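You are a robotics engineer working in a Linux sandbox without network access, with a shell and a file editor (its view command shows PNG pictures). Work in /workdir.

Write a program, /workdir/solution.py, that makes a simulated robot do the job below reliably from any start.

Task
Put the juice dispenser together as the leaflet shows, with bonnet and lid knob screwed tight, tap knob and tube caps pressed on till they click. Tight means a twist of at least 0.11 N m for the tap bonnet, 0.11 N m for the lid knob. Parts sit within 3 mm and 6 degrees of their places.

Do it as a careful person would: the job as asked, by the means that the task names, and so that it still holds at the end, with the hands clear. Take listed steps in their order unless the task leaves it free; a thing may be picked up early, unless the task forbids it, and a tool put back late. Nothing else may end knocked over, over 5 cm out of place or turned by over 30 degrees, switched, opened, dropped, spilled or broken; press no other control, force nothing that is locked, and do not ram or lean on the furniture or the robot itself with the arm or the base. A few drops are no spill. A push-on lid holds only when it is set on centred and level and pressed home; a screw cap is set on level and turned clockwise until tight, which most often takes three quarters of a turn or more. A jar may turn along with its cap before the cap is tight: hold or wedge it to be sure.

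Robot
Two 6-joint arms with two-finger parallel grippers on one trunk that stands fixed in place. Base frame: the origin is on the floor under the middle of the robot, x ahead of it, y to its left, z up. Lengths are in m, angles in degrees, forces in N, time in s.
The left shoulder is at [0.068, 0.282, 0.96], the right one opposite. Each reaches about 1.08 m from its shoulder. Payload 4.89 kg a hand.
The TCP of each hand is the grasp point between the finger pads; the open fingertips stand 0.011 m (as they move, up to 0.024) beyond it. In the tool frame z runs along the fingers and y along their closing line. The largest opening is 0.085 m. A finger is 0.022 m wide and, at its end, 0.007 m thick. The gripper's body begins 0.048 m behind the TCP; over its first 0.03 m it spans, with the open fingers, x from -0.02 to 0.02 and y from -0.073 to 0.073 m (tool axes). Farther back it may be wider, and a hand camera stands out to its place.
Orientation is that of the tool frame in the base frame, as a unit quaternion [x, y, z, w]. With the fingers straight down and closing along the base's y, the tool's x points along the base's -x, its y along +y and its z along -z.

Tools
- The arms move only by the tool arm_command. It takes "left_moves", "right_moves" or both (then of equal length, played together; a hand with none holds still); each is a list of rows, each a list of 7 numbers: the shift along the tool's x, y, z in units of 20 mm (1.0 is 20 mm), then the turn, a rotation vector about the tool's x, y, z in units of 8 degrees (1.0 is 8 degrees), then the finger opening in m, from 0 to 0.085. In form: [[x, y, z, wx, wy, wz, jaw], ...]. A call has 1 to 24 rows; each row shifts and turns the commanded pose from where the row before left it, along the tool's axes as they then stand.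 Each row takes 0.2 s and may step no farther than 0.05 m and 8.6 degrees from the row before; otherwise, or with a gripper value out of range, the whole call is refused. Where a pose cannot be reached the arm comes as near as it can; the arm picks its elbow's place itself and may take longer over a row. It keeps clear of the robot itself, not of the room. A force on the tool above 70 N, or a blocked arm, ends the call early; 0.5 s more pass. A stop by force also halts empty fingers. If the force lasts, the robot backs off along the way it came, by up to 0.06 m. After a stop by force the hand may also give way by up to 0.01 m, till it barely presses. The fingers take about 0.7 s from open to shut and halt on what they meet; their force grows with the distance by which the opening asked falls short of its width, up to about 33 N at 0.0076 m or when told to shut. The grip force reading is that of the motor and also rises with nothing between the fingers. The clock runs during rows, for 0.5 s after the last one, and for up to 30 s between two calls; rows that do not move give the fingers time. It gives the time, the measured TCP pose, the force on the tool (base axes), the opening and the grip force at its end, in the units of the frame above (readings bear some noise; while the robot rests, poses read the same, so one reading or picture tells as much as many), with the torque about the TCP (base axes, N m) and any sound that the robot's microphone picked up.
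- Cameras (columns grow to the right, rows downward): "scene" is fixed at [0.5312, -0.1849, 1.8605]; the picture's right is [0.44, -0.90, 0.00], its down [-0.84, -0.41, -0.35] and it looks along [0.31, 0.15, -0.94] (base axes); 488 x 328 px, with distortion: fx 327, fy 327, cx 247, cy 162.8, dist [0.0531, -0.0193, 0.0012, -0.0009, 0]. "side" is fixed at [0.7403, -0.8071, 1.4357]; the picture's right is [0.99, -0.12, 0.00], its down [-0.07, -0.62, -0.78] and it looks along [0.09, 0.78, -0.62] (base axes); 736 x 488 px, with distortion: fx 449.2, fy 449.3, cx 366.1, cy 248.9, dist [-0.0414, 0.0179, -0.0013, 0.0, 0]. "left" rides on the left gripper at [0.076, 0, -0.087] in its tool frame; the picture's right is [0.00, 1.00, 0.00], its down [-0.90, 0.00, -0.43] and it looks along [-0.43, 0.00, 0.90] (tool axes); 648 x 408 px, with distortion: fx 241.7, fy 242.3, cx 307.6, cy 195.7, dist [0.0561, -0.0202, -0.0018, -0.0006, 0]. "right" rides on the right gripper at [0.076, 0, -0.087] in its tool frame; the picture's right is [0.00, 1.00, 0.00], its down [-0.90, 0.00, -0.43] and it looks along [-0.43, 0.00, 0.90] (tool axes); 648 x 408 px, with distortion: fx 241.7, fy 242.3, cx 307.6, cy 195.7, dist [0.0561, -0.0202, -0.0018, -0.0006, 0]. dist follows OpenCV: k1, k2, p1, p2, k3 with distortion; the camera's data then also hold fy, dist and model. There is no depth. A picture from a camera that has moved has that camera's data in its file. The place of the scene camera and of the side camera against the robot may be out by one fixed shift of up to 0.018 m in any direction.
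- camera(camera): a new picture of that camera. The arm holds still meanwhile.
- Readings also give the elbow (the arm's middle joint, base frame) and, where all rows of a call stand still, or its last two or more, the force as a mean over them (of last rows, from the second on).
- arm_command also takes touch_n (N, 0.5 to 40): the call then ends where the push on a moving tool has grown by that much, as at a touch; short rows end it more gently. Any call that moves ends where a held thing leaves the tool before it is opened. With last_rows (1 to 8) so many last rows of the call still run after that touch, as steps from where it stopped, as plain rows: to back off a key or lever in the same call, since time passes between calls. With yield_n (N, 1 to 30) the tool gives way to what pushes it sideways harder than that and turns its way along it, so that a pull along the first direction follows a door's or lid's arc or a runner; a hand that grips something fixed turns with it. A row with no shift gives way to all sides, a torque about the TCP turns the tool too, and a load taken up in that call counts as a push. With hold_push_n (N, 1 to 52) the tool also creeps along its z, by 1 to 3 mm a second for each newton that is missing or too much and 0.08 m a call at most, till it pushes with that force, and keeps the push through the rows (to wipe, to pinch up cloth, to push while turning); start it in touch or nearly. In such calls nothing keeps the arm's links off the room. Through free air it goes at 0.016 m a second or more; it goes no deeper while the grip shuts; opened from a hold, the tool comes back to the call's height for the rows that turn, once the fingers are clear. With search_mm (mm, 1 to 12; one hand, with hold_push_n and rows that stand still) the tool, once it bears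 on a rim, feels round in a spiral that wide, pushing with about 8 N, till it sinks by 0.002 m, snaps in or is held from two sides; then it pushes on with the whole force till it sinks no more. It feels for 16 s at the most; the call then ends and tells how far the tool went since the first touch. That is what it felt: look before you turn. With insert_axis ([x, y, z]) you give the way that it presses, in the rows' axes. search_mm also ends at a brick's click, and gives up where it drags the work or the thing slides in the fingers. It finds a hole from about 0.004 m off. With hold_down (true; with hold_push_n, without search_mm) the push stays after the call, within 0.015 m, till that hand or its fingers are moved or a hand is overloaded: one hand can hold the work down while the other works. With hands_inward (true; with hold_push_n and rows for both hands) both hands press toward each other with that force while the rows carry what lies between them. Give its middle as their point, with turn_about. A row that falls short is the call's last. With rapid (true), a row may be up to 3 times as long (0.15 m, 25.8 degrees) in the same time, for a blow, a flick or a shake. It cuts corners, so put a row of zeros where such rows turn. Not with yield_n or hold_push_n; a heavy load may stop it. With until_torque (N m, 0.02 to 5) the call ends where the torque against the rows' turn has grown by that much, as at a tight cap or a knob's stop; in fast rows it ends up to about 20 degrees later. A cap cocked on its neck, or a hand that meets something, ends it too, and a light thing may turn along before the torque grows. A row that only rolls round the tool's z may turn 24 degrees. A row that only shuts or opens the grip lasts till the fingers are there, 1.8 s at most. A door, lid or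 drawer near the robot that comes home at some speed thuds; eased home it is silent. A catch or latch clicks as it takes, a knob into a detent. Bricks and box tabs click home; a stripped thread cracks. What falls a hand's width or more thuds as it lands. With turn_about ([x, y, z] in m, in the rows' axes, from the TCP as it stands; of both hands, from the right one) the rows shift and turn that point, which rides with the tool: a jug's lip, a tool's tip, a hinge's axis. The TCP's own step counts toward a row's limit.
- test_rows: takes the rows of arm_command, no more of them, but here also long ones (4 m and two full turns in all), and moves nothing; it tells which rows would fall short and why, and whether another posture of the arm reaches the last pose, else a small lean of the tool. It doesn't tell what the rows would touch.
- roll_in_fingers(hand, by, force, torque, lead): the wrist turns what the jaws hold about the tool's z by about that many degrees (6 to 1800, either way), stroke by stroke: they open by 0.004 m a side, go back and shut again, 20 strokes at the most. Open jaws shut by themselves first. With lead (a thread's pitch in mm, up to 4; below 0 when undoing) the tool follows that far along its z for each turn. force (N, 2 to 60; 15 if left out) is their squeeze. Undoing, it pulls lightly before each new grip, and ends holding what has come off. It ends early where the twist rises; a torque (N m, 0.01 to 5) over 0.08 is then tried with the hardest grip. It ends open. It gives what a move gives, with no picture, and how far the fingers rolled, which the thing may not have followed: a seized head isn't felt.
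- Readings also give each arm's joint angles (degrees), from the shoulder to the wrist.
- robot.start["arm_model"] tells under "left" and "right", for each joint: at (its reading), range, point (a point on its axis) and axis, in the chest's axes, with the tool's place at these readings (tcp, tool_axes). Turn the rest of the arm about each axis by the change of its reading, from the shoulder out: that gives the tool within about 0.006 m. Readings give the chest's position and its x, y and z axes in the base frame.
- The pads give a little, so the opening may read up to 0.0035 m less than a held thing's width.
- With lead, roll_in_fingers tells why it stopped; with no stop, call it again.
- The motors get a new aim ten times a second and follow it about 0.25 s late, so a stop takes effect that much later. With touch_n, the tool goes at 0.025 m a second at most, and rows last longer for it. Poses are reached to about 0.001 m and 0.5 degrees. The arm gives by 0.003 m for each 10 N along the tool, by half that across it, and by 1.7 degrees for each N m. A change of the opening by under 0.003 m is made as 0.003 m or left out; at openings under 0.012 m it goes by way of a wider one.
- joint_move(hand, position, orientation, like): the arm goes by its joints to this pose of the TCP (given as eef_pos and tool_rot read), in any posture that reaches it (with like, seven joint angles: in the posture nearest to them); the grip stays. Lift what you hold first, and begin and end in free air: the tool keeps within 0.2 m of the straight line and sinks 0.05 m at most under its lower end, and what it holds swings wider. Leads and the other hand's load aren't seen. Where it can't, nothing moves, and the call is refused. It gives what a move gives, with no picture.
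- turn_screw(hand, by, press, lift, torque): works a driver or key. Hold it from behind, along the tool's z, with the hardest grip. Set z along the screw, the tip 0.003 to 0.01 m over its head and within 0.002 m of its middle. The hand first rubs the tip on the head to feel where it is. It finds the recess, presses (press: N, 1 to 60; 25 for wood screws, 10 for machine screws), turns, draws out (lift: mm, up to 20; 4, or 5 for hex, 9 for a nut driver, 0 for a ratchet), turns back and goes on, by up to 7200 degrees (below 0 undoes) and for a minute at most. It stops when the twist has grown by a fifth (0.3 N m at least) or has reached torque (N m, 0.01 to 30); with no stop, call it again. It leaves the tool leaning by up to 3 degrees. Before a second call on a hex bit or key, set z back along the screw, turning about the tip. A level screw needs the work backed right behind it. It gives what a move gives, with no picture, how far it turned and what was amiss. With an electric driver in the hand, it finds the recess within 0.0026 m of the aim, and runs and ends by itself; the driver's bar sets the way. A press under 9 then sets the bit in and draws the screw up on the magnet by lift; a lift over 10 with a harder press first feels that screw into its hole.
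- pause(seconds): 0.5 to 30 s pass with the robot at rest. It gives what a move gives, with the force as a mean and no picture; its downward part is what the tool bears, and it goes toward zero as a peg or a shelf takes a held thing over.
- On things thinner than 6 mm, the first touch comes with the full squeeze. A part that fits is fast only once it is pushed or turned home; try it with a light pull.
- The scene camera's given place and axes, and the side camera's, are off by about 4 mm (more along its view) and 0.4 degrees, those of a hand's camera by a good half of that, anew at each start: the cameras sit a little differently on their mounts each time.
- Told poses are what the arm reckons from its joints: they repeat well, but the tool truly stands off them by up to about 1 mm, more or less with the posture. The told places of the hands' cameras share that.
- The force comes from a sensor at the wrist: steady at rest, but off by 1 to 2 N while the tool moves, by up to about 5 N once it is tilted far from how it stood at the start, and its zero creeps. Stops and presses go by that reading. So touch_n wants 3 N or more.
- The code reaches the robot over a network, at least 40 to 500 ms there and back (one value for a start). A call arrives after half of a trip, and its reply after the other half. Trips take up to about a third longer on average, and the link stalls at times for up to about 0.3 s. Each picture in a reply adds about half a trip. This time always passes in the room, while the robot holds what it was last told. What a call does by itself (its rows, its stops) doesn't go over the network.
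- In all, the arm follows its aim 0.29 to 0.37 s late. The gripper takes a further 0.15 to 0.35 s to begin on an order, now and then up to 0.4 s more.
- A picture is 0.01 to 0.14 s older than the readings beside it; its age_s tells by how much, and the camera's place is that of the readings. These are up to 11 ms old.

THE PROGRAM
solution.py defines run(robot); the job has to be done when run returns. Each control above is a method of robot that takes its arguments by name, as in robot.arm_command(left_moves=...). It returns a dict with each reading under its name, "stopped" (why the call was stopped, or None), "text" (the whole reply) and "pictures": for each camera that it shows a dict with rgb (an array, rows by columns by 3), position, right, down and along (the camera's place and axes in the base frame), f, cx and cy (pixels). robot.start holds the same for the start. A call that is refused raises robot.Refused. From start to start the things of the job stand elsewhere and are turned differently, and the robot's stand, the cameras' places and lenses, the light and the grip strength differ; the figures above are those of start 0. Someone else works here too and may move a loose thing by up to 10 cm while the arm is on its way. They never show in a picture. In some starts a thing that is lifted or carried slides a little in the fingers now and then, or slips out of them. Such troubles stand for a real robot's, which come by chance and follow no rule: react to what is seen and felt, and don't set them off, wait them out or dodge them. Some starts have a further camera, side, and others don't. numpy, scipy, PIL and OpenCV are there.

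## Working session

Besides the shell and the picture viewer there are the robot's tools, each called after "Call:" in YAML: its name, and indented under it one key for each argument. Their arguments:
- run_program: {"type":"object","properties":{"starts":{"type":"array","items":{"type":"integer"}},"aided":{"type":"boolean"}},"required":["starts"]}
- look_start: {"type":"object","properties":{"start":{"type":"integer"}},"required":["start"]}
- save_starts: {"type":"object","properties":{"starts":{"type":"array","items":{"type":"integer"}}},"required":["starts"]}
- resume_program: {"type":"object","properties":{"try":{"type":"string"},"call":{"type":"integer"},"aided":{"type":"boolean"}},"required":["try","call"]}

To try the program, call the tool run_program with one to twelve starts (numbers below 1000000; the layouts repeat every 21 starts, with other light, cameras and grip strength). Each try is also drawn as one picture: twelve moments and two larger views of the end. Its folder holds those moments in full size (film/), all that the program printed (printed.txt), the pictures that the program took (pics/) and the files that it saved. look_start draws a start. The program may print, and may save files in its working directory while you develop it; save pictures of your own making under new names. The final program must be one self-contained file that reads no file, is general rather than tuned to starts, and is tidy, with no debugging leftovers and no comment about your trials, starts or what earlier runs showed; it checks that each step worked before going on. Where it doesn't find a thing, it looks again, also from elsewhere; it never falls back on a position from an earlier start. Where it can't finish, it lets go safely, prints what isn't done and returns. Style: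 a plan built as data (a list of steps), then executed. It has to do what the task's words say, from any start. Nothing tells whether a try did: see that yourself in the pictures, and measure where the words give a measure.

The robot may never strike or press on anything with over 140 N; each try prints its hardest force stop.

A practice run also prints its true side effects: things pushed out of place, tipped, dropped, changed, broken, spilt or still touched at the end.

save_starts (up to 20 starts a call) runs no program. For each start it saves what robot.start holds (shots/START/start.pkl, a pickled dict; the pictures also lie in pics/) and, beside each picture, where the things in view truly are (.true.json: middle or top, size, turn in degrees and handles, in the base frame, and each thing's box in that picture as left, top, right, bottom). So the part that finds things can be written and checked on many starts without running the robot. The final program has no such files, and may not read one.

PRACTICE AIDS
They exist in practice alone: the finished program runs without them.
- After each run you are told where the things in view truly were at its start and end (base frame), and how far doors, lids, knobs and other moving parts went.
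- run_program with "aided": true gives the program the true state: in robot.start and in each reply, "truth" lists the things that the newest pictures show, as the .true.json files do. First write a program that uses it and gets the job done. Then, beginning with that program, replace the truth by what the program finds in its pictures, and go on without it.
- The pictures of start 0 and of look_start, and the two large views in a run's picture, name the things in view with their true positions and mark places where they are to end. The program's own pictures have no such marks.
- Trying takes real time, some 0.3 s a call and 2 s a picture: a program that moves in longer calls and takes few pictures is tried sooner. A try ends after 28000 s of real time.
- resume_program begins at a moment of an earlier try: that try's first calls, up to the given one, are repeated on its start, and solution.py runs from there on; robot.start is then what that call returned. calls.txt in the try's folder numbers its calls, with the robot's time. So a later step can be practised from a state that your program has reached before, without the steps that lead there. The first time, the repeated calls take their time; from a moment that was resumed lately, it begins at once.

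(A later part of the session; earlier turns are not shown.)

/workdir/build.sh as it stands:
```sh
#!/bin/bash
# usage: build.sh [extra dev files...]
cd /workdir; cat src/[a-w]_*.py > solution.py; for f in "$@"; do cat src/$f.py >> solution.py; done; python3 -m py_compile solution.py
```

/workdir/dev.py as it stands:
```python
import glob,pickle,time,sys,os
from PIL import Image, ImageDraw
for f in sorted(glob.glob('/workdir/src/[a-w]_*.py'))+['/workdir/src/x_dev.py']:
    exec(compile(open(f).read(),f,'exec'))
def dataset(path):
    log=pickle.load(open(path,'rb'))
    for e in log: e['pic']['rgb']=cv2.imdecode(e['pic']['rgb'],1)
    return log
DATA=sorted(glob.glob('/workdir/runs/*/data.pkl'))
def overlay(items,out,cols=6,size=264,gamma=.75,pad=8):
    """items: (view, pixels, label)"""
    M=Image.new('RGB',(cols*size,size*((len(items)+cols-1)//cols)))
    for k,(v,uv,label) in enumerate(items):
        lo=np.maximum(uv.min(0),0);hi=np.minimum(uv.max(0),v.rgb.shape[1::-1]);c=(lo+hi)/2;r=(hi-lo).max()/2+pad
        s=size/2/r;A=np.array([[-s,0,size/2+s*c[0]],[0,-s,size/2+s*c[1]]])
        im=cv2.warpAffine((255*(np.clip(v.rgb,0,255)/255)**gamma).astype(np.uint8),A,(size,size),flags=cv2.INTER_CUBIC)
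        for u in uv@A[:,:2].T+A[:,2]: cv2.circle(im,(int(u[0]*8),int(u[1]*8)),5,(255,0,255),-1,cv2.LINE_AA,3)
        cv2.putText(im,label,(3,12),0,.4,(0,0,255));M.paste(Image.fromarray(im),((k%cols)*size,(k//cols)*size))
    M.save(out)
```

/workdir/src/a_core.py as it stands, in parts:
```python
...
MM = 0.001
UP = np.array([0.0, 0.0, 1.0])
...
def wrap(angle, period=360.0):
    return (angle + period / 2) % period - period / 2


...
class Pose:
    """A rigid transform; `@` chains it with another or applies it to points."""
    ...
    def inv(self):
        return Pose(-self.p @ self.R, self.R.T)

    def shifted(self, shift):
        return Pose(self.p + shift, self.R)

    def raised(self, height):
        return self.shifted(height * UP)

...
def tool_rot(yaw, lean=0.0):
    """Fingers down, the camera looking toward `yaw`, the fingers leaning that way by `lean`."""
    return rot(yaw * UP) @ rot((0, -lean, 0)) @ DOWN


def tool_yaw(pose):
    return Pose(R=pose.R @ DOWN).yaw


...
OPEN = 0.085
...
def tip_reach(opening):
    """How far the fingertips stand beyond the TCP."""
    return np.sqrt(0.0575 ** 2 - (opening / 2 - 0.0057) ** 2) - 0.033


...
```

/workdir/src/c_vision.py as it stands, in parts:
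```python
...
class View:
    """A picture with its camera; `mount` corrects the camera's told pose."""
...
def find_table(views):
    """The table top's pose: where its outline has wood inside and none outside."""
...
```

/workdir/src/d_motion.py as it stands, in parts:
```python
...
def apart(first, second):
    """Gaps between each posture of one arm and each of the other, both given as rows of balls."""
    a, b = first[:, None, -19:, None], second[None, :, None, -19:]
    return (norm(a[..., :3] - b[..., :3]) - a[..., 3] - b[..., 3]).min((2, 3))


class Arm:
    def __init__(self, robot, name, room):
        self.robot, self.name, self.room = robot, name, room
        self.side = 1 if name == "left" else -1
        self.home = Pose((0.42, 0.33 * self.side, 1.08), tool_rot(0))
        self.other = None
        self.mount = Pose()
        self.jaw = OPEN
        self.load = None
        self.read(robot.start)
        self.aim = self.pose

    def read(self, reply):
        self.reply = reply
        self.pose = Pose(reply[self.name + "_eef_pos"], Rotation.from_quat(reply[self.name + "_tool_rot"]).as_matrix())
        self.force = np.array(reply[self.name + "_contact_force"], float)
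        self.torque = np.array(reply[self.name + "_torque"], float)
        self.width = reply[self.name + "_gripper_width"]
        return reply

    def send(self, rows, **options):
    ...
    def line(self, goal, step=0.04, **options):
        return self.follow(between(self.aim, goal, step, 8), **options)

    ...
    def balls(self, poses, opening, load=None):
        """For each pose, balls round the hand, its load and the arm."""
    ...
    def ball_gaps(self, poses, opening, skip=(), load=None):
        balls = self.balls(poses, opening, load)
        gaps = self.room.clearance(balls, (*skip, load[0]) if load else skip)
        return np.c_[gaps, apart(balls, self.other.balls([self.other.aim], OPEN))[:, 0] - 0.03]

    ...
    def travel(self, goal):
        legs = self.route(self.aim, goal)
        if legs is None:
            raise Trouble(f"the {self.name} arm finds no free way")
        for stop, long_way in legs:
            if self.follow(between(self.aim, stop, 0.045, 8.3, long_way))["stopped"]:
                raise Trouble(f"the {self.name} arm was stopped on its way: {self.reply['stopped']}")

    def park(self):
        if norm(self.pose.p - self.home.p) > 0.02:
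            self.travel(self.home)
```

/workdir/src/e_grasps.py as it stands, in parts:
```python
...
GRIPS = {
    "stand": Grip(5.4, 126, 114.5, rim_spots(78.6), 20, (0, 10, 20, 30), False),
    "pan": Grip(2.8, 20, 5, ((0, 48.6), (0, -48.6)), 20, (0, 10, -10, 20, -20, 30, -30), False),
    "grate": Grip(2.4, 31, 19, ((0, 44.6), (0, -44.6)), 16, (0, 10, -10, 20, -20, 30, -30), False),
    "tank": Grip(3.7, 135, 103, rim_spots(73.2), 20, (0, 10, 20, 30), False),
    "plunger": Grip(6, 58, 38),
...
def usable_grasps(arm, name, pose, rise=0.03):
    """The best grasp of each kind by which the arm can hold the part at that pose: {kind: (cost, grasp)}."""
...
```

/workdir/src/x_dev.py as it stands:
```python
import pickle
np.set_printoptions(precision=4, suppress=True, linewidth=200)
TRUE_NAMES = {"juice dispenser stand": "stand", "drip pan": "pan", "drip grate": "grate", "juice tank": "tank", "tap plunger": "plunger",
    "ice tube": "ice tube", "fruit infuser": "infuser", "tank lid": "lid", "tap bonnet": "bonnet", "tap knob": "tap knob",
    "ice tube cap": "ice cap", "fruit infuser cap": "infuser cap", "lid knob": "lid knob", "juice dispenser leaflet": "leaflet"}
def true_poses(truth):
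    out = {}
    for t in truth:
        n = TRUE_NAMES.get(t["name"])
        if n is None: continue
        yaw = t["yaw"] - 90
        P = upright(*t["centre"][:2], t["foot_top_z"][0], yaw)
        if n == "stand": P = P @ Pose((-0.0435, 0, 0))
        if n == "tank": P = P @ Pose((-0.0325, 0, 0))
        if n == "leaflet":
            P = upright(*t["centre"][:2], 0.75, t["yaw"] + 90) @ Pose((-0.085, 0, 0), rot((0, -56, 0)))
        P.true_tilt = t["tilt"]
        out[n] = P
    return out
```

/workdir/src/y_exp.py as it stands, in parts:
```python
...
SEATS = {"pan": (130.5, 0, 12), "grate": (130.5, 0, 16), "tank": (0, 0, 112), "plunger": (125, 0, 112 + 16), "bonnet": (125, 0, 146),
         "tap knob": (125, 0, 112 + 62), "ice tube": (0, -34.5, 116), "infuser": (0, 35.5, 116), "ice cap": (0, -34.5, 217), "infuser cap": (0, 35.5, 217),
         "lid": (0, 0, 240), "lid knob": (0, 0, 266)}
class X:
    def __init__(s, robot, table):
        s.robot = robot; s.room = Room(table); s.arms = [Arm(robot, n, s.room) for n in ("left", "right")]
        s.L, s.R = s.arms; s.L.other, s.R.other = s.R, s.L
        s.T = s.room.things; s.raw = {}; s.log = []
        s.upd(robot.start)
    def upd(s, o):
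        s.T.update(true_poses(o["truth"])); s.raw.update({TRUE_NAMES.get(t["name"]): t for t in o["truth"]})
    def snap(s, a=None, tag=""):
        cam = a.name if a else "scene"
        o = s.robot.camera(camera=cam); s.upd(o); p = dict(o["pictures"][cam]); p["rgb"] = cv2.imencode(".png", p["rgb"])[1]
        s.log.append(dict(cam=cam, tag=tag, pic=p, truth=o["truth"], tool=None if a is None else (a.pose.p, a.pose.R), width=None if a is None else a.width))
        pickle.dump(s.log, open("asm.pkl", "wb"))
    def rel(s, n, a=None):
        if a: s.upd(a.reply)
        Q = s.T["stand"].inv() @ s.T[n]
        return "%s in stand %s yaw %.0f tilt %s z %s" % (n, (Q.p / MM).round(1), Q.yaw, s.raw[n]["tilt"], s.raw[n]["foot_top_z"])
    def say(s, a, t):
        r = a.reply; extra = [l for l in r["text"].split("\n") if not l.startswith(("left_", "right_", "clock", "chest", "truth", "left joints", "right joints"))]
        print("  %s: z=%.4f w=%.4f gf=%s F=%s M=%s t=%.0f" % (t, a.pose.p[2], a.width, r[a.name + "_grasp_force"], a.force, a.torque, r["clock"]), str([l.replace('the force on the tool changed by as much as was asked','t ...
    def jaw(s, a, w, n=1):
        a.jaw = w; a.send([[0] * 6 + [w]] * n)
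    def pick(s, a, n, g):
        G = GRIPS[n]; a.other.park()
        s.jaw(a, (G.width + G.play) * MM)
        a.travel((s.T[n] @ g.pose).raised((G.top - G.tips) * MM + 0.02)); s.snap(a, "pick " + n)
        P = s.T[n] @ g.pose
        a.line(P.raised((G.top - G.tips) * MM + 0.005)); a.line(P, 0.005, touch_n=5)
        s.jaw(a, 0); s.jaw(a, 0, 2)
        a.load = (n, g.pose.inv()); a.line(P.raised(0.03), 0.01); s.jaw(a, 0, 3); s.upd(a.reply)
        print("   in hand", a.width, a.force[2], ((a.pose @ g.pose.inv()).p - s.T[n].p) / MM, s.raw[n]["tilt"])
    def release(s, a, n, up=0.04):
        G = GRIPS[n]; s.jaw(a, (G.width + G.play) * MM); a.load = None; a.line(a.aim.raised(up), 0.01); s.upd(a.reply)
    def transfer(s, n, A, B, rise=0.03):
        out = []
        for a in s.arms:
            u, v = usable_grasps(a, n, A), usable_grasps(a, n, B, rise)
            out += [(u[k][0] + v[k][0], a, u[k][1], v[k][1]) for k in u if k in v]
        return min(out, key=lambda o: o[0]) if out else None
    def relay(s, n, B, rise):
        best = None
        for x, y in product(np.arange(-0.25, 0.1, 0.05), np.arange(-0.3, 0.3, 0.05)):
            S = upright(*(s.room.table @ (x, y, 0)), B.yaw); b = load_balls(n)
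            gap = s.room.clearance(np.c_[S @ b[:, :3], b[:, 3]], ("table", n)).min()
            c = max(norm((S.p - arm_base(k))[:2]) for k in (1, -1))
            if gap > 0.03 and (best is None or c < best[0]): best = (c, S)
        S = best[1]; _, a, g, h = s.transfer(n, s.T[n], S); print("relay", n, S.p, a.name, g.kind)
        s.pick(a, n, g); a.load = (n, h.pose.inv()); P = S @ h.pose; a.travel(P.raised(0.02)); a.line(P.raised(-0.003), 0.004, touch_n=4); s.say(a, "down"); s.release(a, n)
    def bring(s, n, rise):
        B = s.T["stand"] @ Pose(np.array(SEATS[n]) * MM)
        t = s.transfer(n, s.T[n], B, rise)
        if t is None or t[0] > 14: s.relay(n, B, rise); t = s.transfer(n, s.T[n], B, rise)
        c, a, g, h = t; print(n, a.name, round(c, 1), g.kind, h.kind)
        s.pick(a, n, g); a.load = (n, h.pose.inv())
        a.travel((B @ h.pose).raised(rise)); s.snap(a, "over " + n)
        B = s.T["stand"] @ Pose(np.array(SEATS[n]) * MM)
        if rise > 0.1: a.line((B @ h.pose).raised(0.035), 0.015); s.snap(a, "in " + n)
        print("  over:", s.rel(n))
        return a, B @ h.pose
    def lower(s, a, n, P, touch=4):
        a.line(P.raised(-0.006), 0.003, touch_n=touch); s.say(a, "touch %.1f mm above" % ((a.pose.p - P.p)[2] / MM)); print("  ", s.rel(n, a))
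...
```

```bash
cd /workdir
python3 - <<'E'
s=open('/workdir/src/y_exp.py').read()
s=s.replace('"tap knob": (125, 0, 112 + 62)','"tap knob": (125, 0, 177)').replace('217)','220)').replace('"lid": (0, 0, 240), "lid knob": (0, 0, 266)','"lid": (0, 0, 239), "lid knob": (0, 0, 266)')
s=s.replace('''        s.pick(a, n, g); a.load = (n, h.pose.inv())
        a.travel((B @ h.pose).raised(rise)); s.snap(a, "over " + n)
''','''        s.pick(a, n, g); s.snap(a, "held " + n); a.load = (n, h.pose.inv())
        if n == "tap knob":
            b = a.other
            H = [(c, q) for c, q in usable_grasps(b, "tank", s.T["tank"], 0.045).values() if q.kind[2][0] < -30]
            d = apart(b.balls([s.T["tank"] @ q.pose for c, q in H], OPEN), a.balls([B @ h.pose], OPEN))[:, 0]
            k = np.argmin([c - 100 * min(e, 0.1) for (c, q), e in zip(H, d)]); q = H[k][1]; print(d[k], q.kind); a.park()
            Q = s.T["tank"] @ q.pose; s.jaw(b, 0.024); b.travel(Q.raised(0.045)); s.snap(b, "hold tank"); b.line(Q, 0.005, touch_n=5); s.jaw(b, 0)
            b.send([[0]*7]*10, hold_push_n=20, hold_down=True); b.aim = b.pose; s.say(b, "hold")
        a.travel((B @ h.pose).raised(rise)); s.snap(a, "over " + n)
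''')
s=s.replace('''        return a, B @ h.pose
''','''        P = B @ h.pose
        if n not in ("pan", "grate", "tank"):
            host = {"plunger": "tank", "bonnet": "plunger", "tap knob": "plunger", "ice cap": "ice tube", "infuser cap": "infuser", "lid knob": "lid"}.get(n)
            if host in (None, "tank"): t = s.T["tank"] @ (np.array(SEATS[n]) * MM)
            else: t = s.T[host].p
            P = P.shifted((t - B.p) * (1, 1, 0))
        a.line(P.raised(FIRST[n] * MM + 0.005), 0.01); s.jaw(a, 0); s.snap(a, "near " + n)
        return a, P
    def peck(s, a, n, P):
        for dx, dy in [(0, 0)] + [(r * np.cos(t), r * np.sin(t)) for r, k in ((0.7, 6), (1.4, 12), (2.1, 18)) for t in np.arange(k) * 2 * np.pi / k]:
            Q = P.shifted((dx * MM, dy * MM, 0)); a.line(Q.raised(FIRST[n] * MM + 0.002)); a.line(Q.raised(-0.008), 0.003, touch_n=3); s.upd(a.reply)
            z = (a.pose.p - P.p)[2] / MM; print("  peck %.1f %.1f -> %.1f" % (dx, dy, z), s.rel(n)[-52:])
            if z < FIRST[n] - 2.5: break
            a.line(Q.raised(FIRST[n] * MM + 0.002))
    def tips(s, a, n):
        s.release(a, n, 0.025); s.snap(a, "set " + n); s.jaw(a, 0)
        top = s.T[n].p + GRIPS[n].top * MM * UP; R = a.aim.R
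        P = Pose(top - R[:, 2] * tip_reach(0), R); a.line(P.raised(0.01)); a.line(P.raised(-0.005), 0.003, touch_n=4)
        for k in range(14):
            a.line(a.aim.raised(-0.002))
            if "heard" in a.reply["text"] or a.force[2] > 45: break
        s.say(a, "press %d" % k); a.line(a.aim.raised(0.05)); print(s.rel(n, a))
    def screw(s, a, n, P, mid, half, push):
        for k in range(20):
            y = wrap(tool_yaw(a.aim) - mid); m = int(np.ceil((y + half) / 10))
            if m > 0: a.send([[0, 0, 0, 0, 0, (y + half) / 8 / m, 0]] * m, until_torque=0.15, **push); a.aim = a.pose
            print("%.0f %.4f %s" % (wrap(tool_yaw(a.aim) - mid), a.pose.p[2], a.torque[2]), s.rel(n, a)[-42:], s.raw["lid"]["yaw"])
            if a.reply["stopped"]: break
            s.jaw(a, (GRIPS[n].width + 12) * MM)
            a.line(Pose(P.p + 0.002 * UP, tool_rot(mid))); a.line(Pose(P.p + 0.002 * UP, tool_rot(mid + half))); s.jaw(a, 0)
        for k in range(14):
            a.send([[0, 0, 0, 0, 0, 2 / 8, 0]] + [[0] * 7]); s.upd(a.reply); print("   ", s.raw[n]["yaw"], s.raw["lid"]["yaw"], a.torque[2], end=";")
            if a.torque[2] > 0.3: break
        print()
''')
s=s.replace("class X:",'FIRST = {"pan": 5, "grate": 16, "tank": 14, "plunger": 30, "bonnet": 40, "tap knob": 9, "ice tube": 17, "infuser": 17, "ice cap": 8, "infuser cap": 8, "lid": 8, "lid knob": 11}\nclass X:')
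s=s.replace("out += [(u[k][0] + v[k][0], a, u[k][1], v[k][1]) for k in u if k in v]","out += [(u[k][0] + v[k][0], a, u[k][1], v[k][1]) for k in u if k in v and not (B.p[2] > 0.8 and (n in ('bonnet', 'lid knob') and k[0] or n == 'tap knob' and a.name != s.knob_arm))]")
s=s.replace("t[0] > 14","t[0] > 24").replace("s.log = []","s.log = []; s.knob_arm = 'right'")
open('/workdir/src/y_exp.py','w').write(s)
E
cat > src/z_run.py <<'E'
def run(robot):
    S = robot.start
    x = X(robot, find_table([View(p, None, OPEN if c in ("left", "right") else None) for c, p in S["pictures"].items() if c != "side"]))
    for a in x.arms: a.park()
    x.snap(); x.knob_arm = "right" if x.T["stand"].p[1] > 0 else "left"
    for a in x.arms:
        for y in (0.1, 0.2, 0.3, 0.4): a.travel(Pose((0.62, y * a.side, 1.05), tool_rot(0))); x.snap(a, "survey")
        a.park()
    for n in SEATS:
        a, P = x.bring(n, 0.143 if n in ("ice tube", "infuser") else FIRST[n] * MM + 0.02); x.peck(a, n, P)
        if n == "bonnet": x.screw(a, n, P, x.T["stand"].yaw + 180, 28, dict(hold_push_n=3))
        if n == "lid knob": x.screw(a, n, P, tool_yaw(P), 100, dict(hold_push_n=8))
        if n in ("tap knob", "ice cap", "infuser cap"): x.tips(a, n)
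        else: x.release(a, n)
        x.snap(a, "after " + n); print(x.rel(n))
        if n == "tap knob": b = a.other; a.park(); x.release(b, "tank", 0.045); b.park()
    for a in x.arms: a.park()
    x.snap()
E
./build.sh x_dev y_exp z_run
```

```text
(no output)
```

Call:
run_program:
  starts: [2]
  aided: true

```text
start 2: the program crashed; ended at 311 s after 239 calls; force stops 0; side effects: none; picture: runs/021_start2/film.png
truly, at the start (base frame, m): juice dispenser stand middle [0.774, 0.222, 0.803], turned -74.0 degrees; drip pan middle [0.671, 0.02, 0.75], turned 99.0 degrees; drip grate middle [0.787, -0.195, 0.756], turned -78.0 degrees; juice tank middle [0.79, 0.459, 0.807], turned -79.0 degrees; tap plunger middle [0.721, 0.34, 0.769], turned -38.0 degrees; ice tube middle [0.892, 0.61, 0.796], turned -1.0 degrees; fruit infuser middle [0.708, 0.632, 0.796], turned -134.0 degrees; tank lid middle [0.836, 0.014, 0.759], turned -61.0 degrees; tap bonnet middle [0.604, 0.668, 0.748], turned -150.0 degrees; tap knob middle [0.611, 0.366, 0.753], turned -92.0 degrees; ice tube cap middle [0.607, 0.575, 0.747], turned -110.0 degrees; fruit infuser cap middle [0.876, 0.705, 0.747], turned 110.0 degrees; lid knob middle [0.9, -0.179, 0.754], turned -180.0 degrees
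truly, at the end (base frame, m): juice dispenser stand middle [0.774, 0.222, 0.803], turned -74.0 degrees; drip pan middle [0.69, 0.198, 0.762], turned 106.0 degrees; drip grate middle [0.69, 0.199, 0.771], turned -74.0 degrees; juice tank middle [0.785, 0.228, 0.919], turned -78.0 degrees; tap plunger middle [0.694, 0.209, 0.897], turned -51.0 degrees; ice tube middle [0.809, 0.267, 0.912], turned 76.0 degrees; fruit infuser middle [0.785, 0.241, 0.92], turned -69.0 degrees; tank lid middle [0.836, 0.014, 0.759], turned -61.0 degrees; tap bonnet middle [0.694, 0.208, 0.9], turned 141.0 degrees; tap knob middle [0.694, 0.209, 0.929], turned -44.0 degrees; ice tube cap middle [0.607, 0.575, 0.747], turned -110.0 degrees; fruit infuser cap middle [0.876, 0.705, 0.747], turned 110.0 degrees; lid knob middle [0.9, -0.179, 0.754], turned -180.0 degrees
279 -0.1418  0.5072] 0
  over: bonnet in stand [125.8   0.3 206. ] yaw -120 tilt 1 z [0.946, 0.962]
  peck 0.0 0.0 -> 6.3 [125.9  -2.8 152. ] yaw -119 tilt 0 z [0.892, 0.908]
-30 0.9175 0.02 .8 152. ] yaw -119 tilt 0 z [0.892, 0.908] -61.0
    165.0 -61.0 0.03;    163.0 -61.0 0.02;    161.0 -61.0 0.04;    159.0 -61.0 0.01;    157.0 -61.0 0.03;    155.0 -61.0 0.04;    153.0 -61.0 0.02;    151.0 -61.0 0.05;    149.0 -61.0 0.04;    147.0 -61.0 0.04;    145.0 -61.0 0.03;    143.0 -61.0 0.35;
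bonnet in stand [124.4  -4.5 152. ] yaw -143 tilt 0 z [0.892, 0.908]
tap knob right 21.0 (50,) (50,)
   in hand 0.024 -0.4 [-0.1119  0.3533  0.3482] 1
0.17632407703570493 (0, 1, (np.float64(-36.60000000000004), np.float64(-63.39305955702089)))
  hold: z=0.9789 w=0.0036 gf=26.1 F=[-4.  -0.1 19.9] M=[ 0.06  0.06 -0.04] t=216 []
  over: tap knob in stand [124.4   2.8 204. ] yaw 30 tilt 1 z [0.944, 0.971]
  peck 0.0 0.0 -> 0.5 d [124.3  -8.6 177. ] yaw 30 tilt 1 z [0.917, 0.944]
  press 13: z=0.9642 w=0.0000 gf=20.8 F=[-1.5 -6.9 42.3] M=[0.61 0.05 0.08] t=245 []
tap knob in stand [124.   -9.6 176. ] yaw 30 tilt 0 z [0.916, 0.942]
tap knob in stand [124.   -9.6 176. ] yaw 30 tilt 0 z [0.916, 0.942]
ice tube left 5.9 (10,) (10,)
   in hand 0.0399 -1.1 [ 0.7801 -0.2769 -0.2432] 1
  over: ice tube in stand [ -0.6 -34.2 151. ] yaw 151 tilt 0 z [0.891, 1.004]
  peck 0.0 0.0 -> 0.0  [ -2.8 -34.6 116. ] yaw 151 tilt 0 z [0.856, 0.968]
ice tube in stand [ -2.8 -34.6 116. ] yaw 150 tilt 0 z [0.856, 0.968]
infuser left 5.1 (10,) (10,)
   in hand 0.0303 -0.4 [ 0.7785  0.7826 24.8777] 0
Traceback (most recent call last):
  File "solution.py", line 785, in run
    a, P = x.bring(n, 0.143 if n in ("ice tube", "infuser") else FIRST[n] * MM + 0.02); x.peck(a, n, P)
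           ~~~~~~~^^^^^^^^^^^^^^^^^^^^^^^^^^^^^^^^^^^^^^^^^^^^^^^^^^^^^^^^^^^^^^^^^^^^
  File "solution.py", line 731, in bring
    a.travel((B @ h.pose).raised(rise)); s.snap(a, "over " + n)
    ~~~~~~~~^^^^^^^^^^^^^^^^^^^^^^^^^^^
  File "solution.py", line 560, in travel
    raise Trouble(f"the {self.name} arm was stopped on its way: {self.reply['stopped']}")
<run_path>.Trouble: the left arm was stopped on its way: stopped in row 13 (left hand): the held thing left the tool; the commanded pose is now the measured one
```

```bash
cd /workdir
python3 - <<'E'
s=open('/workdir/src/y_exp.py').read()
s=s.replace('''s.raw[n]["tilt"])
    def release''','''s.raw[n]["tilt"])
        if ((a.pose @ g.pose.inv()).p - s.T[n].p)[2] > 0.005:
            print("SLID", n); a.line(P, 0.004, touch_n=4); s.release(a, n); s.pick(a, n, g)
    def release''')
s=s.replace('''            if a.reply["stopped"]: break
            s.jaw(a, (GRIPS''','''            if m > 0 and a.reply["stopped"]: break
            s.jaw(a, (GRIPS''')
s=s.replace('''a.line(Pose(P.p + 0.002 * UP, tool_rot(mid))); a.line(Pose(P.p + 0.002 * UP, tool_rot(mid + half)))''','''at = np.r_[s.T[n].p[:2], P.p[2] + 0.004]; a.line(Pose(at, tool_rot(mid))); a.line(Pose(at, tool_rot(mid + half)))''')
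open('/workdir/src/y_exp.py','w').write(s)
E
./build.sh x_dev y_exp z_run
```

```text
(no output)
```

Call:
run_program:
  starts: [23]
  aided: true

```text
start 23: the program crashed; ended at 362 s after 225 calls; force stops 0; side effects: none; picture: runs/022_start23/film.png
truly, at the start (base frame, m): juice dispenser stand middle [0.774, 0.222, 0.803], turned -74.0 degrees; drip pan middle [0.671, 0.02, 0.75], turned 99.0 degrees; drip grate middle [0.787, -0.195, 0.756], turned -78.0 degrees; juice tank middle [0.79, 0.459, 0.807], turned -79.0 degrees; tap plunger middle [0.721, 0.34, 0.769], turned -38.0 degrees; ice tube middle [0.892, 0.61, 0.796], turned -1.0 degrees; fruit infuser middle [0.708, 0.632, 0.796], turned -134.0 degrees; tank lid middle [0.836, 0.014, 0.759], turned -61.0 degrees; tap bonnet middle [0.604, 0.668, 0.748], turned -150.0 degrees; tap knob middle [0.611, 0.366, 0.753], turned -92.0 degrees; ice tube cap middle [0.607, 0.575, 0.747], turned -110.0 degrees; fruit infuser cap middle [0.876, 0.705, 0.747], turned 110.0 degrees; lid knob middle [0.9, -0.179, 0.754], turned -180.0 degrees
truly, at the end (base frame, m): juice dispenser stand middle [0.774, 0.222, 0.803], turned -74.0 degrees; drip pan middle [0.691, 0.198, 0.762], turned 106.0 degrees; drip grate middle [0.691, 0.199, 0.771], turned -74.0 degrees; juice tank middle [0.784, 0.224, 0.919], turned -75.0 degrees; tap plunger middle [0.695, 0.2, 0.897], turned -44.0 degrees; ice tube middle [0.892, 0.61, 0.796], turned -1.0 degrees; fruit infuser middle [0.708, 0.632, 0.796], turned -134.0 degrees; tank lid middle [0.836, 0.014, 0.759], turned -61.0 degrees; tap bonnet middle [0.695, 0.2, 0.894], turned 167.0 degrees; tap knob middle [0.683, 0.026, 0.753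], turned -134.0 degrees; ice tube cap middle [0.607, 0.575, 0.747], turned -110.0 degrees; fruit infuser cap middle [0.876, 0.705, 0.747], turned 110.0 degrees; lid knob middle [0.9, -0.179, 0.754], turned -180.0 degrees; juice dispenser leaflet middle [1.126, -0.051, 0.873], turned -76.0 degrees
 ] yaw -1 tilt 0 z [0.852, 0.987]
plunger left 1.8 (0,) (0,)
   in hand 0.0059 -0.4 [-0.4648 -0.2484  0.0647] 1
  over: plunger in stand [124.5  -0.4 178. ] yaw 30 tilt 0 z [0.918, 0.976]
  peck 0.0 0.0 -> 0.2 d [125.9  -2.8 128. ] yaw 29 tilt 0 z [0.868, 0.926]
plunger in stand [125.9  -2.8 128. ] yaw 30 tilt 0 z [0.868, 0.926]
bonnet left 9.6 (0,) (0,)
   in hand 0.0399 -0.2 [-0.1328  0.1119 -0.5929] 1
  over: bonnet in stand [125.8   0.3 206. ] yaw -120 tilt 0 z [0.946, 0.963]
  peck 0.0 0.0 -> 11.3 [126.2  -1.9 158. ] yaw -119 tilt 1 z [0.898, 0.914]
-30 0.9225 0.03 .9 158. ] yaw -119 tilt 1 z [0.898, 0.914] -61.0
-28 0.9149 0.05 .6 152. ] yaw -174 tilt 0 z [0.892, 0.908] -61.0
-28 0.9151 0.03 0.6 151. ] yaw 129 tilt 0 z [0.891, 0.907] -61.0
-28 0.9147 0.01 -0.6 151. ] yaw 74 tilt 0 z [0.891, 0.907] -61.0
-28 0.9146 0.03  -0.6 150. ] yaw 18 tilt 0 z [0.89, 0.906] -61.0
-28 0.9149 0.04 -0.4 150. ] yaw -39 tilt 0 z [0.89, 0.906] -61.0
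-28 0.9145 0.02 0.6 149. ] yaw -96 tilt 0 z [0.889, 0.905] -61.0
-28 0.9157 0.03 .6 149. ] yaw -151 tilt 0 z [0.889, 0.905] -61.0
-28 0.9151 0.04 0.6 148. ] yaw 152 tilt 0 z [0.888, 0.905] -61.0
-28 0.9149 0.04 -0.6 148. ] yaw 96 tilt 0 z [0.888, 0.904] -61.0
-28 0.9146 0.05 -0.6 148. ] yaw 39 tilt 0 z [0.888, 0.904] -61.0
-28 0.9145 0.02 0.6 147. ] yaw -17 tilt 0 z [0.887, 0.903] -61.0
-28 0.9147 0.03 0.3 147. ] yaw -73 tilt 0 z [0.887, 0.903] -61.0
-8 0.9156 -0.09 .3 146. ] yaw -112 tilt 0 z [0.886, 0.902] -61.0
    173.0 -61.0 0.14;    171.0 -61.0 0.19;    169.0 -61.0 0.17;    167.0 -61.0 0.42;
bonnet in stand [125.5  -0.6 146. ] yaw -119 tilt 0 z [0.886, 0.902]
relay tap knob [0.6828 0.026  0.74  ] left (0,)
   in hand 0.0248 -0.3 [0.1023 0.2779 0.0468] 0
  down: z=0.7732 w=0.0248 gf=30.5 F=[-0.1 -0.3  0.5] M=[ 0.01 -0.02  0.03] t=358 ['stopped in row 7 (left hand): touch']
Traceback (most recent call last):
  File "solution.py", line 787, in run
    a, P = x.bring(n, 0.143 if n in ("ice tube", "infuser") else FIRST[n] * MM + 0.02); x.peck(a, n, P)
           ~~~~~~~^^^^^^^^^^^^^^^^^^^^^^^^^^^^^^^^^^^^^^^^^^^^^^^^^^^^^^^^^^^^^^^^^^^^
  File "solution.py", line 724, in bring
    c, a, g, h = t; print(n, a.name, round(c, 1), g.kind, h.kind)
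    ^^^^^^^^^^
TypeError: cannot unpack non-iterable NoneType object
```

```bash
cd /workdir && python3 - <<'E'
s=open('/workdir/src/d_motion.py').read()
s=s.replace("self.other.balls([self.other.aim], OPEN)","self.other.balls([self.other.station or self.other.home], OPEN)").replace("        self.load = None\n","        self.load = None\n        self.station = None\n")
open('/workdir/src/d_motion.py','w').write(s)
s=open('/workdir/src/y_exp.py').read()
s=s.replace("b.aim = b.pose; s.say","b.aim = b.station = b.pose; s.say")
open('/workdir/src/y_exp.py','w').write(s)
s=open('/workdir/src/z_run.py').read()
s=s.replace("b = a.other; a.park();","b = a.other; a.park(); b.station = None;")
open('/workdir/src/z_run.py','w').write(s)
E
./build.sh x_dev y_exp z_run
```

```text
(no output)
```

Call:
run_program:
  starts: [23]
  aided: true

```text
start 23: the program ran to its end; ended at 807 s after 491 calls; force stops 0; side effects: none; picture: runs/023_start23/film.png
truly, at the start (base frame, m): juice dispenser stand middle [0.774, 0.222, 0.803], turned -74.0 degrees; drip pan middle [0.671, 0.02, 0.75], turned 99.0 degrees; drip grate middle [0.787, -0.195, 0.756], turned -78.0 degrees; juice tank middle [0.79, 0.459, 0.807], turned -79.0 degrees; tap plunger middle [0.721, 0.34, 0.769], turned -38.0 degrees; ice tube middle [0.892, 0.61, 0.796], turned -1.0 degrees; fruit infuser middle [0.708, 0.632, 0.796], turned -134.0 degrees; tank lid middle [0.836, 0.014, 0.759], turned -61.0 degrees; tap bonnet middle [0.604, 0.668, 0.748], turned -150.0 degrees; tap knob middle [0.611, 0.366, 0.753], turned -92.0 degrees; ice tube cap middle [0.607, 0.575, 0.747], turned -110.0 degrees; fruit infuser cap middle [0.876, 0.705, 0.747], turned 110.0 degrees;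 lid knob middle [0.9, -0.179, 0.754], turned -180.0 degrees
truly, at the end (base frame, m): juice dispenser stand middle [0.774, 0.222, 0.803], turned -74.0 degrees; drip pan middle [0.691, 0.198, 0.762], turned 106.0 degrees; drip grate middle [0.69, 0.198, 0.771], turned -74.0 degrees; juice tank middle [0.784, 0.226, 0.919], turned -74.0 degrees; tap plunger middle [0.696, 0.201, 0.897], turned -61.0 degrees; ice tube middle [0.806, 0.268, 0.912], turned 76.0 degrees; fruit infuser middle [0.825, 0.201, 0.912], turned 121.0 degrees; tank lid middle [0.815, 0.235, 0.998], turned -146.0 degrees; tap bonnet middle [0.696, 0.201, 0.894], turned 167.0 degrees; tap knob middle [0.696, 0.201, 0.929], turned -104.0 degrees; ice tube cap middle [0.806, 0.268, 0.967], turned 150.0 degrees; fruit infuser cap middle [0.825, 0.201, 0.967], turned 1.0 degrees; lid knob middle [0.815, 0.235, 1.02], turned -142.0 degrees
tilt 1 z [0.968, 0.983]
  peck 0.7 0.0 -> 8.5 [  1.  -35.7 228. ] yaw -135 tilt 0 z [0.968, 0.983]
  peck 0.4 0.6 -> 8.7 [ -0.2 -36.4 228. ] yaw -136 tilt 1 z [0.968, 0.983]
  peck -0.3 0.6 -> 0.7  [  0.7 -36.6 220. ] yaw -135 tilt 0 z [0.96, 0.975]
  press 6: z=0.9975 w=0.0000 gf=21.2 F=[-1.7 -0.1 23.6] M=[0.06 0.05 0.01] t=552 ['heard: snap']
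ice cap in stand [  0.7 -36.6 219. ] yaw -135 tilt 0 z [0.959, 0.974]
ice cap in stand [  0.7 -36.6 219. ] yaw -135 tilt 0 z [0.959, 0.974]
infuser cap left 9.9 (0,) (0,)
   in hand 0.0389 0.0 [ 0.651  -0.0244 -0.4678] 1
  over: infuser cap in stand [  0.5  35.2 248. ] yaw 75 tilt 0 z [0.988, 1.003]
  peck 0.0 0.0 -> -0.2 nd [ -0.   33.3 220. ] yaw 75 tilt 0 z [0.96, 0.975]
  press 4: z=0.9978 w=0.0000 gf=20.8 F=[-2.   0.4 16.2] M=[0.01 0.06 0.03] t=600 ['heard: snap']
infuser cap in stand [ -1.   33.6 219. ] yaw 75 tilt 0 z [0.959, 0.974]
infuser cap in stand [ -1.   33.6 219. ] yaw 75 tilt 0 z [0.959, 0.974]
lid left 5.5 (20,) (20,)
   in hand 0.0271 -1.9 [ 0.0248 -0.5416  0.4982] 1
  over: lid in stand [ -1.1   0.3 267. ] yaw -45 tilt 1 z [1.007, 1.047]
  peck 0.0 0.0 -> -0.7  [ -0.7  -1.9 239. ] yaw -45 tilt 0 z [0.979, 1.017]
lid in stand [ -0.7  -1.9 239. ] yaw -45 tilt 0 z [0.979, 1.017]
relay lid knob [0.6828 0.026  0.74  ] right (0,)
   in hand 0.0337 0.1 [-0.3     0.8337 -0.7182] 1
  down: z=0.7727 w=0.0337 gf=30.6 F=[0.3 0.9 1.7] M=[-0.14  0.04  0.01] t=663 ['stopped in row 6 (right hand): touch']
lid knob left 1.0 (0,) (0,)
   in hand 0.0337 -0.2 [ 0.8167 -0.1353  0.5816] 0
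  over: lid knob in stand [  0.8  -0.2 297. ] yaw -45 tilt 0 z [1.037, 1.066]
  peck 0.0 0.0 -> 2.6  [  0.2  -2.2 268. ] yaw -45 tilt 0 z [1.008, 1.037]
-100 1.0418 0.05 .9 268. ] yaw -145 tilt 0 z [1.008, 1.037] -119.0
-100 1.0429 0.04 -1.9 267. ] yaw 15 tilt 0 z [1.007, 1.036] -119.0
-100 1.0436 0.03 0.9 267. ] yaw 174 tilt 0 z [1.007, 1.036] -119.0
-100 1.0425 0.05 0.9 266. ] yaw -25 tilt 0 z [1.006, 1.035] -120.0
-100 1.0438 0.03 0.9 266. ] yaw 135 tilt 0 z [1.006, 1.035] -120.0
-74 1.0426 -0.01 1.2 265. ] yaw -40 tilt 0 z [1.005, 1.034] -118.0
    -116.0 -120.0 0.06;    -118.0 -122.0 0.05;    -120.0 -124.0 0.04;    -121.0 -126.0 0.03;    -124.0 -129.0 0.04;    -126.0 -130.0 0.01;    -128.0 -132.0 0.04;    -130.0 -134.0 0.04;    -132.0 -136.0 0.05;    -133.0 -138.0 0.04;    -135.0 -140.0 0.04;    -138.0 -142.0 0.02;    -140.0 -145.0 0.06;    -142.0 -146.0 0.04;
lid knob in stand [  0.5  -1.2 265. ] yaw -68 tilt 0 z [1.005, 1.034]
```

```bash
cd /workdir
grep -A9 "^tap knob right" runs/023_start23/printed.txt | cut -c1-150; cat > t2.py <<'E'
from dev import *
L=[e for e in dataset(f'runs/{sys.argv[1]}/asm.pkl') if e['tag'].startswith(tuple(sys.argv[2:]))][:15]
M=Image.new('RGB',(3*540,340*((len(L)+2)//3)))
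for k,e in enumerate(L):
    im=Image.fromarray(e['pic']['rgb']).resize((540,340));ImageDraw.Draw(im).text((3,3),e['tag'],fill='red');M.paste(im,(k%3*540,k//3*340))
M.save('v/a.png')
E
python3 t2.py 023_start23 near
```

```text
tap knob right 6.3 (20,) (20,)
   in hand 0.0244 -0.4 [-1.1086 -0.0123 -0.4574] 0
0.0793423192774261 (0, 1, (np.float64(-63.393059557020905), np.float64(-36.60000000000001)))
  hold: z=0.9789 w=0.0036 gf=27.0 F=[-2.1  0.6 21.6] M=[-0.01  0.19 -0.14] t=358 []
  over: tap knob in stand [124.8   0.6 207. ] yaw -29 tilt 0 z [0.947, 0.973]
  peck 0.0 0.0 -> 0.0  [122.9   1.2 177. ] yaw -30 tilt 0 z [0.917, 0.943]
  press 5: z=0.9668 w=0.0000 gf=20.8 F=[-2.1 -1.9 16.9] M=[-0.1   0.25  0.03] t=385 ['heard: snap']
tap knob in stand [122.9   1.2 176. ] yaw -30 tilt 0 z [0.916, 0.942]
tap knob in stand [122.9   1.2 176. ] yaw -30 tilt 0 z [0.916, 0.942]
ice tube left 6.4 (10,) (10,)
```

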